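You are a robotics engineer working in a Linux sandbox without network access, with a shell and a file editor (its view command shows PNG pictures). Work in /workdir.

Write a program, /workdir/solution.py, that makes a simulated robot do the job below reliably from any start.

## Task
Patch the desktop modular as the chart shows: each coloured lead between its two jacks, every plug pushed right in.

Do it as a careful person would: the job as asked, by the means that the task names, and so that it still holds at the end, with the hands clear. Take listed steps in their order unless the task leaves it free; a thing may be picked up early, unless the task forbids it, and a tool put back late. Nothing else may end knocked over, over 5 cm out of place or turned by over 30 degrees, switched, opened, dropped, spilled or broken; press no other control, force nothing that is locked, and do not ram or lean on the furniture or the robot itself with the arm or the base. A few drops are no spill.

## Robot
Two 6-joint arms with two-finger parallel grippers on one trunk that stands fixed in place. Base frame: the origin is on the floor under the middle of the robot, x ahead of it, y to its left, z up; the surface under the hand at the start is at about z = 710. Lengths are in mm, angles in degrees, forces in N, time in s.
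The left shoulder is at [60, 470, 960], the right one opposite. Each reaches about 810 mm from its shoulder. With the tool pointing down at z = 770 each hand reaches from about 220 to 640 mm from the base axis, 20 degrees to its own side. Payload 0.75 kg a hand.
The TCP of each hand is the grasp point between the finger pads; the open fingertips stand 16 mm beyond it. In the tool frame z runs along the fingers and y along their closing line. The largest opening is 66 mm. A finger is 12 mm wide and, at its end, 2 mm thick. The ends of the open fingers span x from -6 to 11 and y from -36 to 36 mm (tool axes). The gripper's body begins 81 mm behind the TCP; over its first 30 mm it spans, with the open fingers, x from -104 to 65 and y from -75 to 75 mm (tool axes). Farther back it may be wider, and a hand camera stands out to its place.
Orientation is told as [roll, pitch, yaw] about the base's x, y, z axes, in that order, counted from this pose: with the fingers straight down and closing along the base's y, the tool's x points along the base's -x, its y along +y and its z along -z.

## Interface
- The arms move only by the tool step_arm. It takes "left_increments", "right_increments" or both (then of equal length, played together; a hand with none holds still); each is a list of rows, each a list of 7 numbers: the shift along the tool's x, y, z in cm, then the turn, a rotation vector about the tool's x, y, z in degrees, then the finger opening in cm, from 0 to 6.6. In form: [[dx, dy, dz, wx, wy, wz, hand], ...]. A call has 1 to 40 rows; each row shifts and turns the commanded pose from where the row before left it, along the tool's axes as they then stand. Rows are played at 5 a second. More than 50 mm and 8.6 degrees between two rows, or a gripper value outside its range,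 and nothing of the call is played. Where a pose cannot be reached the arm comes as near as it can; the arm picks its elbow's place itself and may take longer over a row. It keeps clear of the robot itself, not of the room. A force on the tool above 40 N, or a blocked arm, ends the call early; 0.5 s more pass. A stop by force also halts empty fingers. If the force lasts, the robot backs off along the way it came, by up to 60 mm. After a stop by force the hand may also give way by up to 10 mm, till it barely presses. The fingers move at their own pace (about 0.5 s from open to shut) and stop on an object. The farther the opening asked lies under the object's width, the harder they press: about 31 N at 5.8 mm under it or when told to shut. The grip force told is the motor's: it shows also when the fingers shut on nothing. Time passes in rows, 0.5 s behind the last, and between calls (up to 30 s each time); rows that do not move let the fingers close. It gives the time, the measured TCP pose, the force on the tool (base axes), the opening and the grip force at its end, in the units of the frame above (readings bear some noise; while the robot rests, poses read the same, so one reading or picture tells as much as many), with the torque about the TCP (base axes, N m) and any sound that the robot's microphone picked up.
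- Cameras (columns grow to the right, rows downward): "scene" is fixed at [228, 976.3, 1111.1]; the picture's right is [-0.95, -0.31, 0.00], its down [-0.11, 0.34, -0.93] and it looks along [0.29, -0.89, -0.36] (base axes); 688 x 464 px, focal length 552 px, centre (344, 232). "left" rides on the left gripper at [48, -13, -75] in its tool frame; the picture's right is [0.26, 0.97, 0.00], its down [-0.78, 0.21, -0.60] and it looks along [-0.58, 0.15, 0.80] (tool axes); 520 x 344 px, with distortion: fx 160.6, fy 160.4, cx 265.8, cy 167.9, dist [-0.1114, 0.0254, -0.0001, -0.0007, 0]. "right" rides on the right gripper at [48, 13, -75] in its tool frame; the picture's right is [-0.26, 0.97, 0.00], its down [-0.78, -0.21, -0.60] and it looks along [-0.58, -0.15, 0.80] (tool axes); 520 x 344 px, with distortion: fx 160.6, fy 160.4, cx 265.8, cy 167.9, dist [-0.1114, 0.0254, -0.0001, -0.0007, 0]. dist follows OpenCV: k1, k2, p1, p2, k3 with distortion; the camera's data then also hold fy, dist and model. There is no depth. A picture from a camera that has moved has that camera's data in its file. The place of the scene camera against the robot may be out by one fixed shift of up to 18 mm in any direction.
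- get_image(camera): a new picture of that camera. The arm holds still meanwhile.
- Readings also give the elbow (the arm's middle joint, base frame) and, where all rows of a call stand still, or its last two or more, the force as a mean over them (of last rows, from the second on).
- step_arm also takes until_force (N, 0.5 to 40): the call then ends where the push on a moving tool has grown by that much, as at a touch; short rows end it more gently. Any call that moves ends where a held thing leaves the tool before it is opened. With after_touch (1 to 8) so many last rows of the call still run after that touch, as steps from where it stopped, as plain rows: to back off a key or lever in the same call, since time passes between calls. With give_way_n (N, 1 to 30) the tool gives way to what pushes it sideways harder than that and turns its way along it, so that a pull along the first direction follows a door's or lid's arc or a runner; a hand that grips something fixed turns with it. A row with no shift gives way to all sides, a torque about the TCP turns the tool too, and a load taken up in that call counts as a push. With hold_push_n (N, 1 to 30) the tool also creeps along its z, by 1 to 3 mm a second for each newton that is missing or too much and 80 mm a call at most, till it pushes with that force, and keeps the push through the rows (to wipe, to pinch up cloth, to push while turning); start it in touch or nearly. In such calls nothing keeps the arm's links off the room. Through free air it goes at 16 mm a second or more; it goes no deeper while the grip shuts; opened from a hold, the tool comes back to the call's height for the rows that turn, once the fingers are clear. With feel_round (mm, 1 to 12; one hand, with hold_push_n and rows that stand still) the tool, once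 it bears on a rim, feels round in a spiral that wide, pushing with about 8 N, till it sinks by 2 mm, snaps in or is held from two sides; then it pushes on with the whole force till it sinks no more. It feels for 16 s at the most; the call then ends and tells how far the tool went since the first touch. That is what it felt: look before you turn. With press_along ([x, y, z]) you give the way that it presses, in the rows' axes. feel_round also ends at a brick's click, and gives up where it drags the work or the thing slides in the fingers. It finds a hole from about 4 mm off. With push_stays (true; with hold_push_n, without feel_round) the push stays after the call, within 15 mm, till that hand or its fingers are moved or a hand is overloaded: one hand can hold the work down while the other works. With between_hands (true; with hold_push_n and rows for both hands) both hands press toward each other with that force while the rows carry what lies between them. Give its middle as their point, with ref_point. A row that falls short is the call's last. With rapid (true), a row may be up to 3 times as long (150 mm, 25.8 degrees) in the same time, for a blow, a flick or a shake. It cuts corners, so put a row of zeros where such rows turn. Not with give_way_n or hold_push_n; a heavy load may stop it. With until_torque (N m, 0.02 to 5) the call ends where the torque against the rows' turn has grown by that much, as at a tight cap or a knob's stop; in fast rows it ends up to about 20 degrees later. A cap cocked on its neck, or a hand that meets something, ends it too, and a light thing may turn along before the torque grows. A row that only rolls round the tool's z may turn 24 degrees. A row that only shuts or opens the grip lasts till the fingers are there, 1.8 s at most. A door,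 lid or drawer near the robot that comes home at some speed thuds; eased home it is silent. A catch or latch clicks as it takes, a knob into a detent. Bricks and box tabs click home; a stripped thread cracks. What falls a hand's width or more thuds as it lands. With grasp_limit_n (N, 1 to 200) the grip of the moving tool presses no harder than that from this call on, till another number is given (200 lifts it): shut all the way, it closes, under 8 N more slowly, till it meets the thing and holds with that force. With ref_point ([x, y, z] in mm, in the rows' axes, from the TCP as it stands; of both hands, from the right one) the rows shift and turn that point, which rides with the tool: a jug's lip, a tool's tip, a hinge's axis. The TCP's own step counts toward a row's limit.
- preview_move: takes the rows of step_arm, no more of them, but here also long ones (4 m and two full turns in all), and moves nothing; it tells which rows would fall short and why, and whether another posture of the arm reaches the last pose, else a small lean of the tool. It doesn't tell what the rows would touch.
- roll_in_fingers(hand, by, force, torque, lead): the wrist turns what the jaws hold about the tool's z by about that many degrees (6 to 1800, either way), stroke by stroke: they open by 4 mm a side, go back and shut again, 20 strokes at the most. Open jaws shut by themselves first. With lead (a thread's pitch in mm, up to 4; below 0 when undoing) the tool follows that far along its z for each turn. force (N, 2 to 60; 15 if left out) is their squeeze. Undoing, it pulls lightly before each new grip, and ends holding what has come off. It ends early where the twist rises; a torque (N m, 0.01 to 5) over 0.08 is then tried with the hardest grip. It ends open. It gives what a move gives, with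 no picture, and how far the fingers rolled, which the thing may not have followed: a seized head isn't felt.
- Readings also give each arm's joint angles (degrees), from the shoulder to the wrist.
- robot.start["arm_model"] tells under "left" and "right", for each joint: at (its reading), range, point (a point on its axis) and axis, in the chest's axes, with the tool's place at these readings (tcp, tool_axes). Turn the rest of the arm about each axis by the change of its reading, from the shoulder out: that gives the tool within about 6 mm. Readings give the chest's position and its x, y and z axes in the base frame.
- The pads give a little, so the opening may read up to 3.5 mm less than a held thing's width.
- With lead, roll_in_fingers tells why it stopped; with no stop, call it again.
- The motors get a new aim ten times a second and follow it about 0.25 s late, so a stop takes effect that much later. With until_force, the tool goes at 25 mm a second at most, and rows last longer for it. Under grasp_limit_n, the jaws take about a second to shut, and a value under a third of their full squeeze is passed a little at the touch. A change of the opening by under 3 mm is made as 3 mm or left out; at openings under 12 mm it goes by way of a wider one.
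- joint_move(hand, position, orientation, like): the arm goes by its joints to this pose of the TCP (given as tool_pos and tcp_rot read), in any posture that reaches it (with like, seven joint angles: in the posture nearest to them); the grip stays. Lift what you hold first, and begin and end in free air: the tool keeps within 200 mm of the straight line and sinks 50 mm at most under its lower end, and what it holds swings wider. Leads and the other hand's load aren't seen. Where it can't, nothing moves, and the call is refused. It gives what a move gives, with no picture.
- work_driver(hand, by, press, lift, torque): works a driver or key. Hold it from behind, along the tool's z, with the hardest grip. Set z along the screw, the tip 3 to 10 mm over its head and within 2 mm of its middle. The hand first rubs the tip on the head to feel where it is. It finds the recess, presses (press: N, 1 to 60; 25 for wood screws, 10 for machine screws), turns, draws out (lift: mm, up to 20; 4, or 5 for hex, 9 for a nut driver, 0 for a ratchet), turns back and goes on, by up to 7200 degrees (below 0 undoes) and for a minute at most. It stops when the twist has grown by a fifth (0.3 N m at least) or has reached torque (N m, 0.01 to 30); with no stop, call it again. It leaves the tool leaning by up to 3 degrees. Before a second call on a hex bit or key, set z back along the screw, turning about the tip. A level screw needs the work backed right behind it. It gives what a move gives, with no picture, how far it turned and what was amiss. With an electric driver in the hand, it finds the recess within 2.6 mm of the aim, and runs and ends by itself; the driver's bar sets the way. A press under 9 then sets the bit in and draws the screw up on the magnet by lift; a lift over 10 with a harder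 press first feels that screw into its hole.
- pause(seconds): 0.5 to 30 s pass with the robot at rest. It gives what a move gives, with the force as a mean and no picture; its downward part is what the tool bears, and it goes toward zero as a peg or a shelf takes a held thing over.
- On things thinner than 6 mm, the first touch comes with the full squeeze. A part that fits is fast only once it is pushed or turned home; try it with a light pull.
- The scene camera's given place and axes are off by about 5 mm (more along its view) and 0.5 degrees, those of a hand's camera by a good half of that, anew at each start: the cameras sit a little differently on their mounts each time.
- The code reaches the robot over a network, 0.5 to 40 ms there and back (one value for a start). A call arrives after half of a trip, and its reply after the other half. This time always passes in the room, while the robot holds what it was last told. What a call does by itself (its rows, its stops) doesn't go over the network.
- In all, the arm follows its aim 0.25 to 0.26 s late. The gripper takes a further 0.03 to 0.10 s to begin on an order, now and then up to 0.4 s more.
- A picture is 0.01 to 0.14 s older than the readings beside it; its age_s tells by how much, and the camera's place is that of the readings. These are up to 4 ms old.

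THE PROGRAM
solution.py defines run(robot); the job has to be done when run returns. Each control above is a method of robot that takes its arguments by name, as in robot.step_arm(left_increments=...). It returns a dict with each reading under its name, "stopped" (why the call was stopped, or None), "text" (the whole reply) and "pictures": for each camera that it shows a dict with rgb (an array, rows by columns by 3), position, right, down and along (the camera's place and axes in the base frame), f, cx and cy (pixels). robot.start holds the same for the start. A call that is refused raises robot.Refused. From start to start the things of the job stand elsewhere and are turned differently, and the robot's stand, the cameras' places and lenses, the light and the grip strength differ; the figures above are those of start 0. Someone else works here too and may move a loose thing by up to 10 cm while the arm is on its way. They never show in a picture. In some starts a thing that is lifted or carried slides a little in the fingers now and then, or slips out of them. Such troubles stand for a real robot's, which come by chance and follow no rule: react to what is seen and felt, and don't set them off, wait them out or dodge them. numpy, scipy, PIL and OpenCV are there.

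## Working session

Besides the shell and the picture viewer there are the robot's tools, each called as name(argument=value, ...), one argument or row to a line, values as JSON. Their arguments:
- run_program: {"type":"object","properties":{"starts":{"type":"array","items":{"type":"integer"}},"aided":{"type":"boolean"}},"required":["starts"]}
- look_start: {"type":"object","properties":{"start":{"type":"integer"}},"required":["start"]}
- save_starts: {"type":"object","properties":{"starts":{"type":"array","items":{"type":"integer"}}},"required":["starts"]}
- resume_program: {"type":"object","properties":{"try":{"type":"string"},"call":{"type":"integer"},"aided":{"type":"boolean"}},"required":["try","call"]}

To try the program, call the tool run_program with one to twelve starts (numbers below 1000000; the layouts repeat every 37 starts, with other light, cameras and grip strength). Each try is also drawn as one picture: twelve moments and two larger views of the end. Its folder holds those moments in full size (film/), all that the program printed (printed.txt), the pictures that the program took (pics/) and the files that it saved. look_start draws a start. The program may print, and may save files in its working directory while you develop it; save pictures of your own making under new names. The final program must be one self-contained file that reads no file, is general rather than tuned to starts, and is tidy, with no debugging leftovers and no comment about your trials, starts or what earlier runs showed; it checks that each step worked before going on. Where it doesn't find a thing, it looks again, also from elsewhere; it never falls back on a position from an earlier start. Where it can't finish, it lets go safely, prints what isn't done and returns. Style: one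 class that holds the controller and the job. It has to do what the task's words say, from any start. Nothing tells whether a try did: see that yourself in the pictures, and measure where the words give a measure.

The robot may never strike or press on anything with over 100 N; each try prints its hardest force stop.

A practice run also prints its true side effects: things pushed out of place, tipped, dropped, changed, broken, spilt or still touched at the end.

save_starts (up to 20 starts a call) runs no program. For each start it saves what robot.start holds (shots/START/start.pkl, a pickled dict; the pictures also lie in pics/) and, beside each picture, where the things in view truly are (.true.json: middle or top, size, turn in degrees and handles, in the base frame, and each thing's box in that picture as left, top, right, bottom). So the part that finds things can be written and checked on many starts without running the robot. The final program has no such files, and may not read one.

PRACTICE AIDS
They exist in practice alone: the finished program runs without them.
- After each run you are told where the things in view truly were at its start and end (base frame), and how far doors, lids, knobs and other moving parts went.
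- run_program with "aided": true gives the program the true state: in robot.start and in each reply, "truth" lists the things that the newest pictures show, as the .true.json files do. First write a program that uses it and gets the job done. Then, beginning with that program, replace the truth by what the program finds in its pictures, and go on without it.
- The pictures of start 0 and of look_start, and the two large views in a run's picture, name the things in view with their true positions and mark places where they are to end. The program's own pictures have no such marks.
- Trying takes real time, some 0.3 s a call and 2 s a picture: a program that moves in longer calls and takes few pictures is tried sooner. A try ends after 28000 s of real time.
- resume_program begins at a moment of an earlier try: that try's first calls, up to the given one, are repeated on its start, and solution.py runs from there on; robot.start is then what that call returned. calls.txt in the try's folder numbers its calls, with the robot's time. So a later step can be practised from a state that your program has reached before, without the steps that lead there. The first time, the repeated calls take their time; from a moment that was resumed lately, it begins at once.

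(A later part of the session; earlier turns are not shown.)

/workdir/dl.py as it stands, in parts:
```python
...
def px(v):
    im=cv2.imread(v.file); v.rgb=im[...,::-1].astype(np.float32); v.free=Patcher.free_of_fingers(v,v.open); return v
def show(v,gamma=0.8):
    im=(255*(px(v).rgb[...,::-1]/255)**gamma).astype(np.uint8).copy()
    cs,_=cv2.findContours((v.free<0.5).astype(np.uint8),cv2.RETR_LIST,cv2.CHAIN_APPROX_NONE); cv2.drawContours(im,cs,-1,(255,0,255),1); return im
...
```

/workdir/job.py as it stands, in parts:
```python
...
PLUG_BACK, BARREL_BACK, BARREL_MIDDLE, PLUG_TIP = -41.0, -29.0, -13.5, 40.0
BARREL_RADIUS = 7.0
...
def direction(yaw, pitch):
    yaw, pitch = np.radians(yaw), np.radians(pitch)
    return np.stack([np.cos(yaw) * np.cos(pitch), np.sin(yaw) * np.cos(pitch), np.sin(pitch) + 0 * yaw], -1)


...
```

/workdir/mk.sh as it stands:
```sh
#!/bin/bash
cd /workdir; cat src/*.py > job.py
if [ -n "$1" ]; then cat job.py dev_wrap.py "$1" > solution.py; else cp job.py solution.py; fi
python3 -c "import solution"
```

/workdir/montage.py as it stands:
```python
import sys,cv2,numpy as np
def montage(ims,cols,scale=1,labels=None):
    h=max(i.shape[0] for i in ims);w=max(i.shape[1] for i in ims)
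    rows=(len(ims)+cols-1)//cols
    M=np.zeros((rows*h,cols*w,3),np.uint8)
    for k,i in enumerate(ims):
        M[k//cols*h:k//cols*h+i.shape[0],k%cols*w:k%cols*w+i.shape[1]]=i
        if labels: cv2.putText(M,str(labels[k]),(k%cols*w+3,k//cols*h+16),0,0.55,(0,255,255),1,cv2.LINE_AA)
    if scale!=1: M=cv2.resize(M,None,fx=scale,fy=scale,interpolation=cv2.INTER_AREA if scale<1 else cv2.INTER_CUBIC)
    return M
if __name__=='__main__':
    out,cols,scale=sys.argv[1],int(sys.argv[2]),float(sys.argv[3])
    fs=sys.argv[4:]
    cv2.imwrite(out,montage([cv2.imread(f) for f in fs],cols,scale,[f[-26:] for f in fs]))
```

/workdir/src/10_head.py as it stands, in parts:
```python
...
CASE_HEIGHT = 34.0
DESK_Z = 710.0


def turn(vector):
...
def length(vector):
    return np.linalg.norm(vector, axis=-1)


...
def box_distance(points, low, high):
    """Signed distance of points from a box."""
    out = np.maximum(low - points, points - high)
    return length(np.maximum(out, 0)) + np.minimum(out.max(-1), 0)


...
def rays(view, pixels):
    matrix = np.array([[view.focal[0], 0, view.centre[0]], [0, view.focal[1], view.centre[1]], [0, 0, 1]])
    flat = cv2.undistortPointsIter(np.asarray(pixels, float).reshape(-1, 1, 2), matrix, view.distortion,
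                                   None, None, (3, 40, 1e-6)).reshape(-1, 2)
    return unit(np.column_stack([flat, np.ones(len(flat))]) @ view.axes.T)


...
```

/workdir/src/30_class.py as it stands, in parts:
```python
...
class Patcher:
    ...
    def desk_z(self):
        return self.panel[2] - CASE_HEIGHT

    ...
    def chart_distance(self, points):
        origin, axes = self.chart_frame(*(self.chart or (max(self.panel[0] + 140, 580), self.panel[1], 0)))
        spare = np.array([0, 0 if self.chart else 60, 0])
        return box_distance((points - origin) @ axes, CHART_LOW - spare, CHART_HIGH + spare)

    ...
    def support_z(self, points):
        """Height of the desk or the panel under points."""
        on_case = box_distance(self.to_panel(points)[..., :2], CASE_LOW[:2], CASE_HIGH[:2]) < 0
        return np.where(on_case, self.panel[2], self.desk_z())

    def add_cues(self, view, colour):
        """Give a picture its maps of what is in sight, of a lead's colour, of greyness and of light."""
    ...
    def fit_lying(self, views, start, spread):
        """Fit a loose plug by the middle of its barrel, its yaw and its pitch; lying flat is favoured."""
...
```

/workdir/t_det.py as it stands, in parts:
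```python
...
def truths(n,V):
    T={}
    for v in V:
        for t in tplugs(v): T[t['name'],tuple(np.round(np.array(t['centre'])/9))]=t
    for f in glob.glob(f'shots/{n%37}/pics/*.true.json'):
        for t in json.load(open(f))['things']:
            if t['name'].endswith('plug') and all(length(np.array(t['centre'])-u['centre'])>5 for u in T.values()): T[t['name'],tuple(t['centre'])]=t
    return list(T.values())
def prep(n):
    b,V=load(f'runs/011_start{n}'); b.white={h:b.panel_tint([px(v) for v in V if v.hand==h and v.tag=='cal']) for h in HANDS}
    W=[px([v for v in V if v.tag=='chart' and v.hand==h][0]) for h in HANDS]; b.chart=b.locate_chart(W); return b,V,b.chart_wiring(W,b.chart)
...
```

```bash
cd /workdir && cat src/30_class.py
```

```text
class GiveUp(Exception):
    """A step could not be done."""


class Patcher:
    """Controller of both arms, and the job."""

    def __init__(self, robot):
        self.robot = robot
        self.reading = robot.start
        self.command = {hand: self.read_pose(hand) for hand in HANDS}
        self.grip = {hand: WIDE_OPEN for hand in HANDS}
        self.errors = {hand: np.zeros(12) for hand in HANDS}
        self.panel = np.array([410.0, 0.0, DESK_Z + CASE_HEIGHT, 0.0])
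        self.ring_views = []
        self.chart = None
        self.white = {}
        self.plugged = {}
        self.sounds = []

    # ---- Where the arms are

    def read_pose(self, hand):
        axes = Rotation.from_euler("xyz", self.reading[hand + "_tcp_rot"], degrees=True).as_matrix() @ TOOL_DOWN
        return np.array(self.reading[hand + "_tool_pos"], float), axes

    def read_joints(self, hand):
        return np.delete(self.reading[hand + "_joint angles"], 2)

    def joints(self, hand):
        return self.read_joints(hand) + self.errors[hand][:6]

    @staticmethod
    def corrected(hand, joints, offsets, position, axes):
        """A pose on the hand as read, moved to where the joint offsets put it."""
        read_tcp, read_axes = forward(hand, joints)
        true_tcp, true_axes = forward(hand, joints + offsets)
        change = true_axes @ read_axes.T
        return true_tcp + change @ (position - read_tcp), change @ axes

    def pose(self, hand):
        return self.corrected(hand, self.read_joints(hand), self.errors[hand][:6], *self.read_pose(hand))

    def force(self, hand):
        return np.array(self.reading[hand + "_ft_force"], float)

    def opening(self, hand):
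        return self.reading[hand + "_opening"]

    # ---- What stands in their way

    def to_panel(self, points):
        return (points - self.panel[:3]) @ about_z(self.panel[3])

    def from_panel(self, points):
        return points @ about_z(self.panel[3]).T + self.panel[:3]

    def jack_place(self, jack):
        return self.from_panel(JACK_PLACES[JACKS.index(jack)])

    def desk_z(self):
        return self.panel[2] - CASE_HEIGHT

    def chart_frame(self, x, y, yaw):
        return np.array([x, y, self.desk_z()]), about_z(yaw) @ about_y(CHART_LEAN - 90)

    def chart_distance(self, points):
        origin, axes = self.chart_frame(*(self.chart or (max(self.panel[0] + 140, 580), self.panel[1], 0)))
        spare = np.array([0, 0 if self.chart else 60, 0])
        return box_distance((points - origin) @ axes, CHART_LOW - spare, CHART_HIGH + spare)

    def room_distance(self, points):
        """Distance of each point from the desk, the modular and the chart."""
        local = self.to_panel(points)
        distances = [points[:, 2] - self.desk_z(), box_distance(local, CASE_LOW, CASE_HIGH),
                     post_distance(local, KNOB_PLACES, 13, 20)]
        distances.append(self.chart_distance(points))
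        return np.min(distances, axis=0)

    @staticmethod
    def arm_points(hand, joints, opening):
        elbow, wrist, tcp, axes = arm_frames(hand, joints)
        return np.concatenate([finger_points(opening), BODY_POINTS]) @ axes.T + tcp

    def clearance(self, hand, joints):
        return self.room_distance(self.arm_points(hand, joints, self.grip[hand])).min()

    # ---- Moving

    def take(self, reply):
        self.reading = reply
        if reply.get("heard"):
            self.sounds.append(str(reply["heard"]))

    def step(self, hand, position=None, axes=None, grip=None, stride=25.0, rest=0, **options):
        """Move the commanded pose along a straight line; tell whether it went all the way."""
        start, now = self.command[hand]
        position = start if position is None else position
        axes = now if axes is None else axes
        if grip is not None:
            self.grip[hand] = grip
        twist = turn_vector(now.T @ axes)
        count = int(max(1, np.ceil(length(position - start) / stride), np.ceil(length(twist) / 6)))
        rows = []
        for _ in range(count):
            rows.append([*(now.T @ (position - start) / count / 10), *(twist / count), self.grip[hand] / 10])
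            now = now @ turn(twist / count)
        rows = np.array(rows + [[0] * 6 + [self.grip[hand] / 10]] * rest).tolist()
        for first in range(0, len(rows), 40):
            self.take(self.robot.step_arm(**{hand + "_increments": rows[first:first + 40]}, **options))
            if self.reading["stopped"] or "out of reach" in self.reading["text"]:
                self.command[hand] = self.read_pose(hand)
                return False
        self.command[hand] = position, axes
        return True

    def wait_for_rest(self, hand):
        for _ in range(4):
            before = self.read_pose(hand)[0]
            self.take(self.robot.pause(seconds=0.6))
            if length(self.read_pose(hand)[0] - before) < 0.5:
                break

    def swing_joints(self, hand, goal):
        """Turn the joints evenly to a posture, in pieces so short that the arm stays on that way."""
        start = self.joints(hand)
        count = int(max(1, np.ceil(np.abs((goal - start) / [30, 30, 30, 70, 45, 90]).max())))
        for part in range(1, count + 1):
            joints = start + (goal - start) * part / count - self.errors[hand][:6]
            position, axes = forward(hand, joints)
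            with warnings.catch_warnings():
                warnings.simplefilter("ignore")
                angles = Rotation.from_matrix(axes @ TOOL_DOWN).as_euler("xyz", degrees=True)
            try:
                self.take(self.robot.joint_move(hand=hand, position=position.tolist(), orientation=angles.tolist(),
                                                like=np.insert(joints, 2, 0).tolist()))
            except self.robot.Refused as refusal:
                print("refused", refusal)
                if part == count:
                    return False
                continue
            self.command[hand] = position, axes
            if self.reading["stopped"]:
                self.command[hand] = self.read_pose(hand)
                return False
        return True

    @staticmethod
    def raised(hand, joints, rise):
        """The same wrist posture with the wrist higher and a little nearer to the shoulder."""
        _, wrist, tcp, axes = arm_frames(hand, joints)
        inward = unit((SHOULDER * [1, -SIDE[hand], 1] - wrist) * [1, 1, 0])
        found = inverse(hand, tcp + rise * (UP + 0.3 * inward), axes, 0, -200)
        return np.concatenate([found[0][:3], joints[3:]]) if found and rise else joints

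    def travel(self, hand, goal, margin=35.0):
        """Go to a posture through free air, by the lowest way that keeps a margin."""
        start = self.joints(hand)
        needed = min(margin, self.clearance(hand, start) - 2, self.clearance(hand, goal) - 2)
        for rise in (0, 40, 80, 130, 190):
            way = [start, self.raised(hand, start, rise), self.raised(hand, goal, rise), goal]
            if all(self.clearance(hand, a + (b - a) * share) >= needed
                   for a, b in zip(way, way[1:]) if np.any(a != b) for share in np.linspace(0, 1, 13)):
                return all(self.swing_joints(hand, joints) for joints in (way[1:] if rise else way[3:]))
        return False

    # ---- Looking

    def place_camera(self, view, errors):
        tcp, axes = view.tool = self.corrected(view.hand, view.joints, errors[:6], *view.read_tool)
        view.position, view.axes = tcp + axes @ (view.mount[0] + errors[6:9]), axes @ view.mount[1] @ turn(errors[9:])

    def picture(self, hand):
        """A picture from a hand's camera, with its true place and the part that the fingers leave free."""
        self.wait_for_rest(hand)
        shot = self.robot.get_image(camera=hand)["pictures"][hand]
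        u, _, v = np.linalg.svd(np.array([shot["right"], shot["down"], shot["along"]], float).T)
        tcp, axes = self.read_pose(hand)
        view = SimpleNamespace(hand=hand, rgb=np.asarray(shot["rgb"], np.float32), joints=self.read_joints(hand),
                               read_tool=(tcp, axes), mount=((shot["position"] - tcp) @ axes, axes.T @ u @ v),
                               focal=np.array([shot["f"], shot.get("fy", shot["f"])]),
                               centre=np.array([shot["cx"], shot["cy"]]),
                               distortion=np.array(shot.get("dist", np.zeros(5)), float))
        self.place_camera(view, self.errors[hand])
        view.free = self.free_of_fingers(view, self.opening(hand))
        return view

    @staticmethod
    def free_of_fingers(view, opening):
        hidden = np.zeros(view.rgb.shape[:2], np.uint8)
        tcp, axes = view.tool
        for flip in (np.eye(3), MIRROR):
            for z in range(16, -70, -4):
                corners = np.concatenate([finger_section(opening, z), finger_section(opening, z - 4)])
                if z < -42:
                    corners = np.concatenate([corners, corners + [2, 22, 0], corners + [2, 45, 0]])
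                pixels = np.clip(project(view, corners @ flip @ axes.T + tcp), -2000, 2000)
                cv2.fillConvexPoly(hidden, cv2.convexHull(pixels.astype(np.int32)), 1)
        return 1 - cv2.dilate(hidden, np.ones((9, 9))).astype(np.float32)

    def look_posture(self, hand, eye, target, spins, margin=45.0):
        """A posture with the camera at the eye and the target in the free part of its picture."""
        sight = np.array([-0.12, 0.1 * SIDE[hand], 1.0])
        now = self.joints(hand)
        for spin in spins:
            axes = about_z(spin) @ TOOL_DOWN
            axes = swing(axes @ sight, target - eye) @ axes
            found = [q for q in inverse(hand, eye - axes @ camera_place(hand), axes)
                     if self.clearance(hand, q) > margin]
            if found:
                return min(found, key=lambda q: np.abs(q - now).sum())
        return None

    def look(self, hand, eye, target, spin=0.0, margin=45.0):
        """Take a picture of a target from about that eye; None if the hand can't get there."""
        eye, target = np.array(eye, float), np.array(target, float)
        inward = unit((SHOULDER * [1, -SIDE[hand], 1] - eye) * [1, 1, 0])
        for back in (0, 30, 60, 100, 150):
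            posture = self.look_posture(hand, eye + back * (inward + 0.3 * UP), target,
                                        [spin + more for more in (0, 20, -20, 45, -45)], margin)
            if posture is not None and self.travel(hand, posture):
                return self.picture(hand)
        return None

    def park(self, hand):
        home = np.array([330.0, 400.0 * SIDE[hand], 990.0])
        self.travel(hand, min(inverse(hand, home, TOOL_DOWN), key=lambda q: abs(q[3])))

    # ---- The panel, and the arms' errors

    def match_rings(self, view, reach):
        """Match the jacks to the rings of a picture, within a reach of where they are expected."""
        expected = self.from_panel(JACK_PLACES)
        rings = find_rings(view, expected.min(0) - reach - 30, expected.max(0) + reach + 30, self.panel[2])
        view.jacks, view.pixels = [], np.zeros((0, 2))
        if len(rings):
            jacks, matches, view.shift = match_grid(expected[:, :2], rings[:, :2], reach)
            view.jacks, view.pixels = jacks, project(view, rings[matches])
        return len(view.jacks)

    def ring_misses(self, view):
        self.place_camera(view, self.errors[view.hand])
        return project(view, self.from_panel(JACK_PLACES[view.jacks])) - view.pixels

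    def adjust(self):
        """Fit the panel's place and both arms' errors to all rings seen so far."""
        def misses(values):
            self.panel, self.errors = values[:4], {"left": values[4:16], "right": values[16:]}
            priors = [self.errors[hand] / ERROR_SIZE for hand in HANDS] + [[(self.panel[2] - DESK_Z - CASE_HEIGHT) / 3]]
            return np.concatenate(priors + [self.ring_misses(view).ravel() / 0.5 for view in self.ring_views])

        start = np.concatenate([self.panel, self.errors["left"], self.errors["right"]])
        misses(least_squares(misses, start, loss="soft_l1", max_nfev=15).x)

    def learn_from(self, view):
        """Add the rings of a picture to the fit, unless they disagree with the others."""
        before = self.panel, self.errors
        self.ring_views.append(view)
        self.adjust()
        if self.match_rings(view, 4) >= 5 and all(np.median(length(self.ring_misses(seen))) < 2.5
                                                  for seen in self.ring_views):
            return True
        self.ring_views.pop()
        self.panel, self.errors = before
        return False

    def find_panel(self, hand):
        """Look for the whole field of jacks with one hand."""
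        known = bool(self.ring_views)
        middle = self.panel[:3].copy()
        for x, y in [(x, y) for y in (0, -90, 90) for x in (20, 80, -40)]:
            target = middle + [x, y * SIDE[hand], 0]
            view = self.look(hand, target + [-60, 70 * SIDE[hand], 290], target)
            if view and self.match_rings(view, 100 if known else 250) >= 16:
                if not known:
                    self.panel = self.panel + [*view.shift, 0, 0]
                if self.learn_from(view):
                    return
        raise GiveUp(f"the {hand} hand's camera did not find the modular's jacks")

    def calibrate(self, hand):
        """Look at the jacks from all sorts of postures to learn the errors of an arm."""
        self.park(OTHER[hand])
        self.find_panel(hand)
        side = np.array([1, SIDE[hand], 1])
        for eye, y, spin in [((-60, 90, 250), 30, -20), ((-20, 60, 190), 40, 45), ((-150, 110, 170), 60, 0),
                             ((-110, 230, 170), 70, -60), ((20, 200, 190), 80, -110), ((-50, 110, 180), 90, -170),
                             ((-130, 20, 190), 20, 170), ((-70, 170, 170), 90, 100)]:
            view = self.look(hand, self.from_panel(side * eye), self.from_panel(side * [0, y, 0]), spin * SIDE[hand])
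            if view and self.match_rings(view, 34) >= 6:
                self.learn_from(view)
        for view in self.ring_views:
            self.match_rings(view, 4)
        self.ring_views = [view for view in self.ring_views if len(view.jacks) >= 5]
        self.adjust()
        if sum(view.hand == hand for view in self.ring_views) < 5:
            raise GiveUp(f"the {hand} arm could not be calibrated on the jacks")
        self.white[hand] = self.panel_tint([view for view in self.ring_views if view.hand == hand])

    def panel_tint(self, views):
        """The tint that a camera gives to the grey panel."""
        spots = self.from_panel(level_grid((-50, -170), (50, 170), 0, 4).reshape(-1, 3))
        seen = np.concatenate([pick_up(view.rgb, project(view, spots))[pick_up(view.free, project(view, spots)) > 0.99]
                               for view in views])
        return np.median(tint(seen), axis=0)

    def tints(self, view):
        return tint(cv2.GaussianBlur(view.rgb, (0, 0), 0.6)) - self.white[view.hand]

    # ---- The chart

    def locate_chart(self, views):
        """Place of the chart, from its printed dots."""
        maps = []
        for view in views:
            dark = -np.log(view.rgb.min(-1) + 30)
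            maps.append((cv2.GaussianBlur(dark, (0, 0), 1.5) - cv2.GaussianBlur(dark, (0, 0), 6)) * view.free)

        def score(places):
            yaw = np.radians(places[:, 2:])
            sheet = CHART_DOTS @ about_y(CHART_LEAN - 90).T
            dots = np.stack([places[:, :1] + sheet[:, 0] * np.cos(yaw) - sheet[:, 1] * np.sin(yaw),
                             places[:, 1:2] + sheet[:, 0] * np.sin(yaw) + sheet[:, 1] * np.cos(yaw),
                             self.desk_z() + sheet[:, 2] + 0 * yaw], -1)
            return sum(np.minimum(pick_up(dotted, project(view, dots)), 0.4).mean(1) for view, dotted in zip(views, maps))

        places = block(np.arange(120, 400, 5) + self.panel[0], np.arange(-130, 131, 5) + self.panel[1], range(-12, 13, 3))
        return tuple(climb(score, places[score(places).argmax()], (3, 3, 1.5))[0])

    def chart_wiring(self, views, place):
        """The jacks that the chart marks with each colour."""
        origin, axes = self.chart_frame(*place)
        spots = (CHART_DOTS[:len(JACKS), None] + block((-3, 0, 3), (-3, 0, 3), (0,))) @ axes.T + origin
        seen = np.array([pick_up(view.free, project(view, spots)).min(1) > 0.99 for view in views])
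        tints = np.array([pick_up(self.tints(view), project(view, spots)).mean(1) for view in views])
        tints = (tints * seen[..., None]).sum(0) / np.maximum(seen.sum(0), 1)[:, None]
        wiring = {}
        for jack, value in zip(JACKS, tints):
            if length(value) > 0.25:
                wiring.setdefault(max(COLOURS, key=lambda name: unit(COLOURS[name]) @ value), []).append(jack)
        return wiring if seen.any(0).all() and wiring and all(len(pair) == 2 for pair in wiring.values()) else None

    def read_chart(self):
        views = []
        for hand, y, z in [(hand, y, z) for y, z in ((30, 860), (-60, 890), (90, 840)) for hand in HANDS[::-1]]:
            self.park(OTHER[hand])
            y = self.panel[1] + y * SIDE[hand]
            view = self.look(hand, [440, y + 30 * SIDE[hand], 1010], [740, y, z])
            views += [view] if view else []
            if len(views) >= 2:
                place = self.locate_chart(views)
                wiring = self.chart_wiring(views, place)
                if wiring:
                    self.chart = place
                    return wiring
        raise GiveUp("the chart could not be read")

    # ---- Plugs in pictures

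    def support_z(self, points):
        """Height of the desk or the panel under points."""
        on_case = box_distance(self.to_panel(points)[..., :2], CASE_LOW[:2], CASE_HIGH[:2]) < 0
        return np.where(on_case, self.panel[2], self.desk_z())

    def add_cues(self, view, colour):
        """Give a picture its maps of what is in sight, of a lead's colour, of greyness and of light."""
        tints = self.tints(view)
        wooden = (length(tints - WOOD) < 0.2) & (view.free > 0)
        wood = np.median(tints[wooden], axis=0) if wooden.sum() > 2000 else WOOD
        grey = np.clip(1.2 - 1.2 * length(tints) / length(wood), 0, 1)
        light = np.log(view.rgb.max(-1) + 15)
        view.cues = np.dstack([view.free, colour_map(tints, colour, wood), grey, light]).astype(np.float32)

    def spot_plugs(self, view, colour):
        """Plugs of a colour that seem to lie on the desk or the panel, the clearest first."""
        self.add_cues(view, colour)
        paint = cv2.GaussianBlur(view.cues[..., 1] * view.free, (0, 0), 2)
        peaks = np.argwhere((paint > 0.28) & (paint >= ndimage.maximum_filter(paint, 3) - 0.02))
        peaks = peaks[np.argsort(-paint[tuple(peaks.T)])][:3000]
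        if not len(peaks):
            return []
        sights = rays(view, peaks[:, ::-1])
        sights = sights[sights[:, 2] < -0.35]
        hits = [view.position + sights * ((z + BARREL_RADIUS - view.position[2]) / sights[:, 2:])
                for z in (self.panel[2], self.desk_z())]
        middles = np.where(self.support_z(hits[0])[:, None] > self.desk_z(), *hits)
        seeds = middles[np.sort(np.unique(np.round(middles / 4), axis=0, return_index=True)[1])]
        seeds = seeds[(length(seeds - view.position) < 520) & (self.chart_distance(seeds) > 0)][:400]
        if not len(seeds):
            return []
        yaws = np.arange(0, 360, 12.0)
        axes = np.tile(direction(yaws, 0), (len(seeds), 1))
        scores = loose_plug_score([view], np.repeat(seeds, len(yaws), 0) - BARREL_MIDDLE * axes, axes).reshape(len(seeds), -1)
        plugs, tried = [], []
        for index in np.argsort(-scores.max(1)):
            if scores[index].max() < 0.2 or len(tried) >= 6:
                break
            if all(length(seeds[index] - earlier) > 12 for earlier in tried):
                tried.append(seeds[index])
                plug = self.fit_lying([view], [*seeds[index], yaws[scores[index].argmax()], 0], (3, 3, 0, 6, 0))
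                plugs += [plug] if plug.score > 0.35 else []
        plugs.sort(key=lambda plug: -plug.score)
        return [plug for k, plug in enumerate(plugs) if all(length(plug.middle - p.middle) > 11 for p in plugs[:k])]

    def fit_lying(self, views, start, spread):
        """Fit a loose plug by the middle of its barrel, its yaw and its pitch; lying flat is favoured."""
        def score(values):
            axes = direction(values[:, 3], values[:, 4])
            lift = values[:, 2] - self.support_z(values[:, :3]) - BARREL_RADIUS
            doubt = 0.012 * np.minimum(np.abs(lift), 6) + 0.006 * np.minimum(np.abs(values[:, 4]), 10)
            return loose_plug_score(views, values[:, :3] - BARREL_MIDDLE * axes, axes) - doubt

        values, best = climb(score, start, spread)
        axis = direction(values[3], values[4])
        centre = values[:3] - BARREL_MIDDLE * axis
        parts = np.mean([loose_plug_evidence(view, centre[None], axis[None]) for view in views], axis=0)[:, 0]
        return SimpleNamespace(middle=values[:3], centre=centre, axis=axis, values=values, score=best, parts=parts)
```

```bash
cd /workdir && cat dev_wrap.py dev_survey.py dl.py t_det.py; echo ------; cat exp6.py | head -150; ls runs | head -50
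```

```text
# ---------------- dev wrapper
import pickle, time, traceback
np.set_printoptions(suppress=True, linewidth=200, precision=1)
class Spy:
    def __init__(s, robot): s.r = robot; s.n = 0; s.start = robot.start; s.Refused = robot.Refused; s.truth = None; s.calls = []
    def __getattr__(s, name):
        def f(**kw):
            s.n += 1
            out = getattr(s.r, name)(**kw)
            if name == 'get_image': s.truth = out.get('truth')
            else: s.calls.append((s.n, name, {k: v for k, v in out.items() if k not in ('pictures', 'truth', 'text')}))
            return out
        return f
class Dev(Patcher):
    def __init__(s, robot):
        s.views = []; s.tag = ''
        super().__init__(Spy(robot))
    def picture(s, hand):
        v = super().picture(hand); v.n = s.robot.n; v.truth = s.robot.truth; v.tag = s.tag; v.open = s.opening(hand); s.views.append(v); return v
    def dump(s):
        V = [{k: x for k, x in vars(v).items() if k in ('hand','joints','read_tool','focal','centre','distortion','mount','position','axes','tool','n','truth','tag','open','jacks','pixels')} for v in s.views]
        pickle.dump(dict(views=V, panel=s.panel, errors=s.errors, chart=s.chart, calls=s.robot.calls), open('log.pkl', 'wb'))
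def run(robot):
    b = Dev(robot)
    try:
        b.tag = 'find'; b.find_panel()
        for h in HANDS:
            sg = SIDE[h]
            b.park(OTHER[h]); b.tag = 'cal'; b.calibrate(h)
            b.tag = 'chart'; b.look(h, [450, 40*sg, 1020], [740, 0, 860], 0); b.look(h, [400, 120*sg, 960], [720, 0, 810], 170*sg)
            b.tag = 'survey'; T = {}
            for eye, at in (((590, 230, 1030), (660, 250, 717)), ((600, 450, 1000), (660, 460, 717)), ((470, 440, 1000), (520, 440, 717)), ((470, 230, 1000), (520, 240, 717))):
                v = b.look(h, np.array(eye)*[1, sg, 1], np.array(at)*[1, sg, 1], 0)
                for t in (v.truth if v else []):
                    if t['name'].endswith('plug') and t['centre'][1]*sg > 0: T[t['name']] = t
            for t in T.values():
                P = np.array(t['centre'], float); yaw = (t['yaw']+180) % 180 - 90; d = about_z(yaw) @ [1, 0, 0]; n = np.cross(UP, d)
                b.tag = 'A'; b.look(h, P - 20*d + 50*sg*n + 180*UP, P, yaw, margin=25)
                R = about_z(yaw) @ about_y(-50) @ TOOL_DOWN
                Q = [q for q in inverse(h, P - 52*d + 85*UP, R) if b.clearance(h, q) > 15]
                if Q and b.travel(h, min(Q, key=lambda q: np.abs(q-b.joints(h)).sum())): b.tag = 'B'; b.picture(h)
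    except Exception: print(traceback.format_exc())
    b.dump()
import pickle,cv2,numpy as np,glob,sys
from job import *
from montage import montage
np.set_printoptions(suppress=True,linewidth=200,precision=2)
def load(run,final=True):
    run=glob.glob(f'runs/{run}*')[0] if not run.startswith('runs') else run
    L=pickle.load(open(run+'/log.pkl','rb')); b=Patcher.__new__(Patcher); b.panel=L['panel']; b.errors=L['errors']; b.chart=L['chart']; b.plugged={}; b.calls=L['calls']; b.log=L
    V=[]
    F=sorted([f for f in glob.glob(run+'/pics/*.png') if 'scene' not in f and not f.split('/')[-1].startswith('000')],key=lambda f:int(f.split('/')[-1].split('_')[0])); F=F[len(F)-len(L['views']):]
    for d,f in zip(L['views'],F):
        v=SimpleNamespace(**d); v.file=f; V.append(v); assert v.hand in f
        if final: b.place_camera(v,b.errors[v.hand])
    return b,V
def px(v):
    im=cv2.imread(v.file); v.rgb=im[...,::-1].astype(np.float32); v.free=Patcher.free_of_fingers(v,v.open); return v
def show(v,gamma=0.8):
    im=(255*(px(v).rgb[...,::-1]/255)**gamma).astype(np.uint8).copy()
    cs,_=cv2.findContours((v.free<0.5).astype(np.uint8),cv2.RETR_LIST,cv2.CHAIN_APPROX_NONE); cv2.drawContours(im,cs,-1,(255,0,255),1); return im
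def tplugs(v): return [t for t in (v.truth or []) if t['name'].endswith('plug')]
def scatter(x,y,c=None,w=270,h=190,yl=None,title=''):
    im=np.full((h,w,3),255,np.uint8); x=np.array(x,float); y=np.array(y,float); yl=yl or (y.min()-1e-6,y.max()+1e-6)
    X=lambda a:int(8+(a-x.min())/(np.ptp(x)+1e-9)*(w-16)); Y=lambda a:int(h-8-(a-yl[0])/(yl[1]-yl[0])*(h-16))
    cv2.line(im,(0,Y(0)),(w,Y(0)),(200,200,200)); cv2.line(im,(X(0),0),(X(0),h),(200,200,200)); cv2.rectangle(im,(0,0),(w-1,h-1),(0,0,0))
    for i in range(len(x)): cv2.circle(im,(X(x[i]),Y(y[i])),2,(0,0,220) if c is not None and c[i]>0 else (220,0,0),-1)
    cv2.putText(im,f'{title} x {x.min():.2f}..{x.max():.2f} y {yl[0]:.1f}..{yl[1]:.1f}',(3,12),0,0.38,(0,0,0),1,cv2.LINE_AA); return im
from dl import *
import json,time,re
def truths(n,V):
    T={}
    for v in V:
        for t in tplugs(v): T[t['name'],tuple(np.round(np.array(t['centre'])/9))]=t
    for f in glob.glob(f'shots/{n%37}/pics/*.true.json'):
        for t in json.load(open(f))['things']:
            if t['name'].endswith('plug') and all(length(np.array(t['centre'])-u['centre'])>5 for u in T.values()): T[t['name'],tuple(t['centre'])]=t
    return list(T.values())
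def prep(n):
    b,V=load(f'runs/011_start{n}'); b.white={h:b.panel_tint([px(v) for v in V if v.hand==h and v.tag=='cal']) for h in HANDS}
    W=[px([v for v in V if v.tag=='chart' and v.hand==h][0]) for h in HANDS]; b.chart=b.locate_chart(W); return b,V,b.chart_wiring(W,b.chart)
if __name__=='__main__':
  good=[];bad=[];miss=[]
  for n in (0,1,2,3,4,5,6,7,9,23,34):
    t0=time.time(); b,V,w=prep(n); T=truths(n,V); 
    for v in V:
        if v.tag not in('survey','A'): continue
        px(v)
        for c in (('yellow','orange','blue') if v.hand=='left' else ('purple','green','red')):
            P=b.spot_plugs(v,c); U=[t for t in T if t['name'].startswith(c)]; used=set()
            for p in P:
                d=[length(p.centre-t['centre']) for t in U]; k=np.argmin(d) if d else 0
                if d and d[k]<20 and p.axis[0]>0: used.add(k); good.append((n,c,p.score,*(p.centre-U[k]['centre'])[:2],wrap(p.values[3]-((U[k]['yaw']+180)%180-90)),*p.parts[:3]))
                elif len(U)==2: bad.append((n,c,round(p.score,2),p.centre.round(),round(p.values[3]),p.parts,v.file[-13:]))
            for k,t in enumerate(U):
                P0=np.array(t['centre'],float)
                if k not in used and length(P0-v.position)<420 and min(x[0] for x in sample_plug(v,P0[None],direction(np.array([(t['yaw']+180)%180-90]),0))[0].values())>0.95: miss.append((n,c,t['centre'],v.file[-13:]))
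  for c in COLOURS:
    g=np.array([x[2:] for x in good if x[1]==c]); print(c,len(g),'score',np.percentile(g[:,0],[0,5,25,50]),'err sd',g[:,1:4].std(0),'parts',np.percentile(g[:,4:],5,axis=0),np.median(g[:,4:],0),'max yaw',np.abs(g[:,3]).max())
  print('bad',len(bad)); [print(' ',x) for x in sorted(bad,key=lambda x:-x[2])[:14]]; print('miss',len(miss)); [print(' ',x) for x in miss[:14]]
------
def extra(r): return {k:v for k,v in r.items() if not k.startswith(('left_','right_','chest','text','truth','pictures','time','left joints','arm_model')) and v}
def run(robot):
    b=C(robot); h='left'; b.grip={'left':0,'right':14}; J=jack(1,0)
    dt=np.array([-64.2,0.2,76.7])/100; tip=np.array([-30.9,0.6,55.3])
    c0=b.cmd[h][0].copy()
    def rep(t,pic=True):
        pt,Rt=b.true(h); z=''
        if pic:
            b.pic('right','push'); z=[(t['centre'],t['tilt']) for t in b.log[-1]['truth'] if t['name']=='yellow patch plug' and t['centre'][2]>740]
        print(t,'cmd',b.cmd[h][0]-c0,'tip',pt+Rt@tip-J,'ax',Rt@dt*57.3,'F',b.r[h+'_ft_force'],b.r[h+'_opening'],extra(b.r),z)
    b.rel(h,[0,0,-30],step=5,still=1); rep('down')
    for i in range(30):
        F=np.array(b.r[h+'_ft_force'])
        b.rel(h,[F[0]*0.15,F[1]*0.15,-1.5],step=5,still=1); rep(i,i%2)
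        if b.r['stopped']: break
    b.save()
003_start0
004_start10
005_start0
006_start10
006_start47
007_start10
008_start10
009_start10
010_start0
010_start10
011_start0
011_start1
011_start2
011_start23
011_start3
011_start34
011_start4
011_start5
011_start6
011_start7
011_start8
011_start9
012_start4
012_start7
```

View /workdir/start0/pics/000_scene.png

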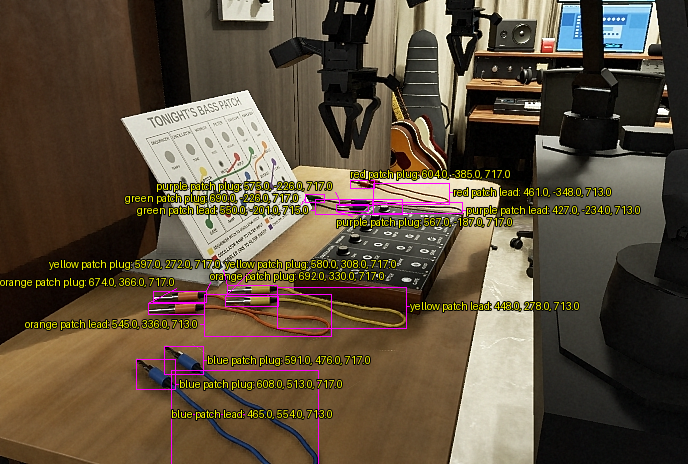

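```bash
cd /workdir && time python3 t_det.py 2>&1 | tail -40
```

```text
yellow 109 score [0.46 0.98 1.16 1.36] err sd [ 4.18  4.63 11.92] parts [0.38 0.74 0.  ] [0.52 1.31 0.7 ] max yaw 77.96499354658971
orange 30 score [0.8  0.88 1.32 1.46] err sd [ 5.37  5.78 16.8 ] parts [0.49 0.   0.  ] [0.67 1.34 0.7 ] max yaw 92.11780551978006
red 19 score [1.1  1.13 1.25 1.33] err sd [2.46 1.46 1.42] parts [0.64 0.69 0.  ] [0.74 1.1  0.43] max yaw 4.124534832070822
purple 91 score [0.64 1.24 1.41 1.55] err sd [2.63 4.71 7.93] parts [0.72 0.84 0.  ] [0.81 1.27 0.5 ] max yaw 75.88627367616212
blue 118 score [1.09 1.22 1.41 1.56] err sd [5.56 4.07 1.53] parts [0.67 0.72 0.  ] [0.79 1.27 0.58] max yaw 6.269797604363703
green 96 score [0.95 1.05 1.2  1.41] err sd [2.46 4.02 1.69] parts [0.6  0.47 0.  ] [0.73 1.18 0.52] max yaw 9.568618836226506
bad 1049
  (4, 'yellow', 1.3, array([534., 122., 712.]), 178, array([0.79, 1.27, 0.  , 1.  ]), '/063_left.png')
  (7, 'yellow', 1.28, array([472., 313., 717.]), 166, array([0.76, 1.29, 0.  , 1.  ]), '/049_left.png')
  (34, 'yellow', 1.28, array([476., 287., 716.]), 182, array([0.79, 1.23, 0.  , 1.  ]), '/050_left.png')
  (3, 'yellow', 1.26, array([491., 272., 718.]), 177, array([0.73, 1.33, 0.  , 1.  ]), '/051_left.png')
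  (4, 'yellow', 1.26, array([531., 160., 712.]), 181, array([0.74, 1.29, 0.  , 1.  ]), '/063_left.png')
  (7, 'yellow', 1.21, array([478., 354., 717.]), 161, array([0.68, 1.32, 0.  , 1.  ]), '/049_left.png')
  (6, 'yellow', 1.2, array([442., 240., 716.]), 178, array([0.68, 1.31, 0.  , 1.  ]), '/056_left.png')
  (23, 'orange', 1.15, array([556., 340., 716.]), 154, array([0.34, 1.32, 0.55, 1.  ]), '/079_left.png')
  (34, 'yellow', 1.15, array([479., 250., 716.]), 181, array([0.63, 1.28, 0.  , 1.  ]), '/075_left.png')
  (23, 'purple', 1.14, array([ 406., -264.,  750.]), 252, array([0.76, 0.96, 0.  , 1.  ]), '138_right.png')
  (0, 'yellow', 1.13, array([521., 275., 716.]), 213, array([0.63, 1.26, 0.  , 1.  ]), '/073_left.png')
  (6, 'yellow', 1.13, array([442., 238., 716.]), 183, array([0.6 , 1.35, 0.  , 1.  ]), '/068_left.png')
  (34, 'yellow', 1.11, array([477., 291., 716.]), 178, array([0.58, 1.33, 0.  , 1.  ]), '/075_left.png')
  (5, 'blue', 1.09, array([517., 409., 717.]), 123, array([0.77, 0.82, 0.  , 1.  ]), '/091_left.png')
miss 56
  (0, 'orange', [674.0, 366.0, 717.0], '/047_left.png')
  (0, 'orange', [692.0, 330.0, 717.0], '/047_left.png')
  (0, 'orange', [674.0, 366.0, 717.0], '/052_left.png')
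  (0, 'orange', [692.0, 330.0, 717.0], '/052_left.png')
  (0, 'orange', [692.0, 330.0, 717.0], '/058_left.png')
  (0, 'orange', [674.0, 366.0, 717.0], '/078_left.png')
  (0, 'orange', [692.0, 330.0, 717.0], '/078_left.png')
  (1, 'orange', [656.0, 364.0, 717.0], '/051_left.png')
  (1, 'orange', [646.0, 323.0, 717.0], '/051_left.png')
  (1, 'orange', [646.0, 323.0, 717.0], '/062_left.png')
  (1, 'orange', [656.0, 364.0, 717.0], '/076_left.png')
  (1, 'orange', [646.0, 323.0, 717.0], '/076_left.png')
  (1, 'orange', [656.0, 364.0, 717.0], '/081_left.png')
  (1, 'orange', [646.0, 323.0, 717.0], '/081_left.png')
real	0m51.034s
user	1m22.374s
sys	0m2.606s
```

```bash
cd /workdir && cat > t_or.py <<'E'
from t_det import *
ims=[]
for n,f in ((0,'047'),(0,'052'),(1,'051'),(1,'076')):
    b,V,w=prep(n); v=px([v for v in V if v.file.endswith(f+'_left.png')][0]); b.add_cues(v,'orange')
    T=[t for t in truths(n,V) if t['name'].startswith('orange')]
    for t in T:
        P=np.array(t['centre'],float); yaw=(t['yaw']+180)%180-90; ax=direction(np.array([yaw]),0)
        p=b.fit_lying([v],[*(P+BARREL_MIDDLE*ax[0]),yaw,0],(5,5,0,6,0)); print(n,f,P,p.centre,p.score,p.parts, b.chart_distance(P[None]), b.chart)
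    ims.append(np.hstack([show(v),cv2.cvtColor((v.cues[...,1]*255).astype(np.uint8),cv2.COLOR_GRAY2BGR)]))
cv2.imwrite('v/a.png',np.vstack(ims[::2]))
E
python3 t_or.py
```

```text
0 047 [674. 366. 717.] [671.02 362.26 717.  ] 1.2918606198142353 [0.62 1.15 0.45 1.  ] [101.44] (np.float64(649.3915640517803), np.float64(53.76597942628864), np.float64(-0.497754639031307))
0 047 [692. 330. 717.] [688.01 326.06 717.  ] 1.1918859310974697 [0.49 1.1  0.56 1.  ] [65.59] (np.float64(649.3915640517803), np.float64(53.76597942628864), np.float64(-0.497754639031307))
0 052 [674. 366. 717.] [672.75 364.   717.  ] 1.6366103817317388 [0.71 1.37 0.78 1.  ] [101.44] (np.float64(649.3915640517803), np.float64(53.76597942628864), np.float64(-0.497754639031307))
0 052 [692. 330. 717.] [690.74 329.17 717.  ] 1.519081160239218 [0.59 1.37 0.8  1.  ] [65.59] (np.float64(649.3915640517803), np.float64(53.76597942628864), np.float64(-0.497754639031307))
1 051 [656. 364. 717.] [657.98 360.5  717.  ] 1.1713831925765468 [0.57 1.14 0.31 1.  ] [155.76] (np.float64(676.6192841568051), np.float64(-1.1977416018787665), np.float64(-0.0012473872795551316))
1 051 [646. 323. 717.] [648.06 320.14 717.  ] 1.2712784692968007 [0.54 1.18 0.53 1.  ] [117.52] (np.float64(676.6192841568051), np.float64(-1.1977416018787665), np.float64(-0.0012473872795551316))
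1 076 [656. 364. 717.] [658.62 361.65 717.  ] 1.2463039450020796 [0.46 1.16 0.66 1.  ] [155.76] (np.float64(676.6192841568051), np.float64(-1.1977416018787665), np.float64(-0.0012473872795551316))
1 076 [646. 323. 717.] [647.86 321.02 717.  ] 1.619779233856426 [0.67 1.38 0.82 1.  ] [117.52] (np.float64(676.6192841568051), np.float64(-1.1977416018787665), np.float64(-0.0012473872795551316))
```

View /workdir/v/a.png

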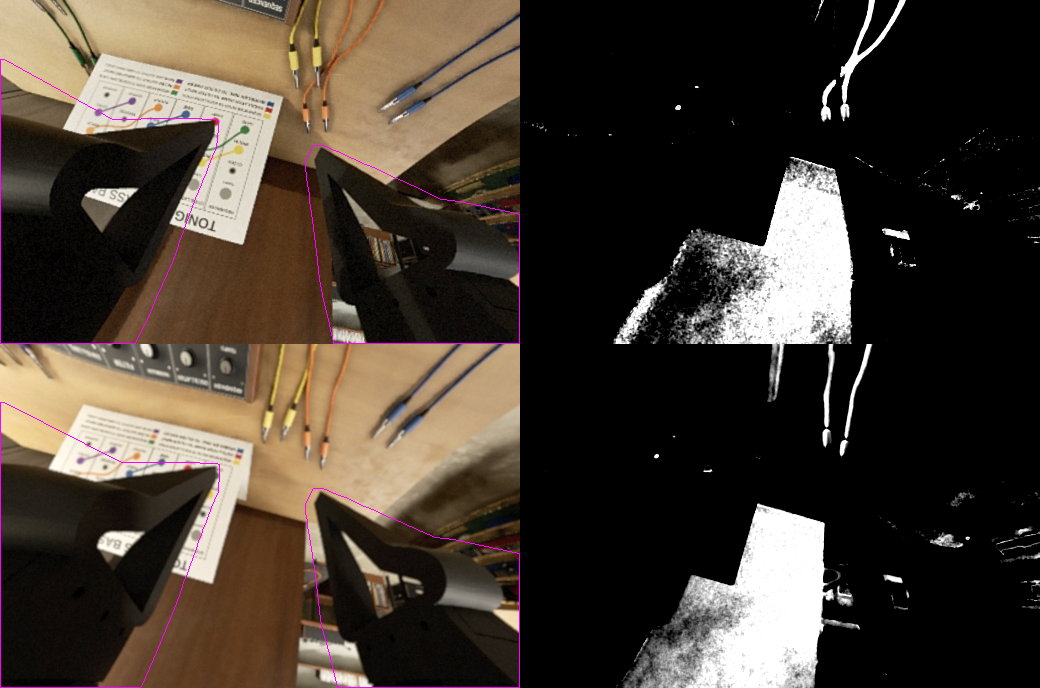

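```bash
cd /workdir && python3 - <<'E'
s=open('src/30_class.py').read()
a=s.index("        peaks = np.argwhere((paint > 0.28)"); b=s.index("        yaws = np.arange(0, 360, 12.0)")
s=s[:a]+'''        peaks = np.argwhere((paint > 0.28) & (paint >= ndimage.maximum_filter(paint, 3) - 0.02)
                            & (ndimage.uniform_filter(paint, 41) < 0.6))
        if not len(peaks):
            return []
        sights = rays(view, peaks[np.argsort(-paint[tuple(peaks.T)]), ::-1])
        sights = sights[sights[:, 2] < -0.35]
        hits = [view.position + sights * ((z + BARREL_RADIUS - view.position[2]) / sights[:, 2:])
                for z in (self.panel[2], self.desk_z())]
        middles = np.where(self.support_z(hits[0])[:, None] > self.desk_z(), *hits)
        seeds = middles[np.sort(np.unique(np.round(middles / 4), axis=0, return_index=True)[1])]
        seeds = seeds[(length(seeds - view.position) < 520) & (self.chart_distance(seeds) > 0)
                      & (box_distance(seeds[:, :2], DESK_LOW, DESK_HIGH) < 0)][:600]
        if not len(seeds):
            return []
'''+s[b:]
s=s.replace('''            if scores[index].max() < 0.2 or len(tried) >= 6:''','''            if scores[index].max() < 0.5 or len(tried) >= 8:''')
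s=s.replace('''                plugs += [plug] if plug.score > 0.35 else []''','''                plugs += [plug] if plug.score > 0.85 and np.all(plug.parts[:3] > (0.25, 0.35, 0.12)) else []''')
open('src/30_class.py','w').write(s)
s=open('src/10_head.py').read()
s=s.replace("DESK_Z = 710.0\n","DESK_Z = 710.0\nDESK_LOW, DESK_HIGH = np.array([270.0, -700.0]), np.array([810.0, 700.0])\n")
open('src/10_head.py','w').write(s)
E
./mk.sh dev_survey.py; time python3 t_det.py 2>&1 | tail -40
```

```text
yellow 95 score [0.87 1.08 1.25 1.38] err sd [3.87 4.17 2.77] parts [0.39 0.93 0.41] [0.51 1.33 0.71] max yaw 12.359707110415115
orange 84 score [1.04 1.15 1.29 1.42] err sd [4.86 3.85 1.77] parts [0.43 1.06 0.32] [0.61 1.29 0.63] max yaw 4.905944556907485
red 15 score [1.13 1.14 1.31 1.4 ] err sd [2.05 1.41 1.43] parts [0.64 0.9  0.27] [0.73 1.1  0.48] max yaw 4.124534832070822
purple 75 score [1.24 1.32 1.47 1.58] err sd [2.64 4.58 1.05] parts [0.72 0.98 0.21] [0.81 1.28 0.53] max yaw 3.279194786252134
blue 106 score [1.14 1.28 1.44 1.59] err sd [5.55 4.12 1.5 ] parts [0.67 0.91 0.34] [0.79 1.3  0.61] max yaw 6.269797604363703
green 76 score [1.05 1.18 1.36 1.47] err sd [2.33 4.29 1.18] parts [0.6  0.85 0.25] [0.76 1.22 0.57] max yaw 5.171409076372356
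bad 38
  (23, 'orange', 1.17, array([554., 343., 716.]), 156, array([0.39, 1.32, 0.51, 1.  ]), '/062_left.png')
  (23, 'orange', 1.15, array([556., 340., 716.]), 154, array([0.34, 1.32, 0.55, 1.  ]), '/079_left.png')
  (0, 'orange', 1.14, array([614., 327., 716.]), 218, array([0.44, 1.09, 0.52, 1.  ]), '/047_left.png')
  (23, 'orange', 1.13, array([557., 340., 716.]), 154, array([0.36, 1.27, 0.52, 1.  ]), '/046_left.png')
  (6, 'orange', 1.11, array([437., 371., 716.]), 166, array([0.41, 1.3 , 0.36, 1.  ]), '/058_left.png')
  (6, 'orange', 1.09, array([437., 371., 716.]), 163, array([0.47, 1.31, 0.19, 1.  ]), '/068_left.png')
  (6, 'blue', 1.06, array([552., 369., 716.]), 212, array([0.32, 1.4 , 0.35, 1.  ]), '/079_left.png')
  (1, 'yellow', 1.04, array([554., 272., 716.]), 188, array([0.47, 1.24, 0.16, 1.  ]), '/068_left.png')
  (3, 'blue', 1.03, array([516., 449., 718.]), 173, array([0.28, 1.4 , 0.39, 1.  ]), '/078_left.png')
  (0, 'orange', 1.02, array([621., 312., 716.]), 185, array([0.38, 1.11, 0.4 , 1.  ]), '/064_left.png')
  (34, 'purple', 1.01, array([ 549., -117.,  750.]), 121, array([0.53, 0.58, 0.51, 1.  ]), '144_right.png')
  (0, 'orange', 1.0, array([619., 331., 716.]), 223, array([0.32, 1.2 , 0.41, 1.  ]), '/064_left.png')
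  (23, 'purple', 0.98, array([ 507., -230.,  750.]), 7, array([0.53, 0.82, 0.24, 1.  ]), '136_right.png')
  (4, 'blue', 0.97, array([589., 264., 712.]), 211, array([0.33, 1.38, 0.18, 1.  ]), '/092_left.png')
miss 24
  (0, 'orange', [692.0, 330.0, 717.0], '/058_left.png')
  (0, 'green', [690.0, -226.0, 717.0], '132_right.png')
  (0, 'green', [697.0, -187.0, 717.0], '132_right.png')
  (0, 'green', [690.0, -226.0, 717.0], '143_right.png')
  (0, 'green', [697.0, -187.0, 717.0], '143_right.png')
  (0, 'green', [690.0, -226.0, 717.0], '145_right.png')
  (0, 'green', [697.0, -187.0, 717.0], '145_right.png')
  (0, 'red', [604.0, -385.0, 717.0], '145_right.png')
  (1, 'orange', [656.0, 364.0, 717.0], '/076_left.png')
  (1, 'orange', [646.0, 323.0, 717.0], '/081_left.png')
  (2, 'yellow', [666.0, 216.0, 716.0], '/057_left.png')
  (5, 'orange', [646.0, 314.0, 717.0], '/089_left.png')
  (5, 'orange', [649.0, 274.0, 717.0], '/089_left.png')
  (5, 'green', [732.0, -328.0, 717.0], '139_right.png')
real	0m52.499s
user	1m25.169s
sys	0m1.775s
```

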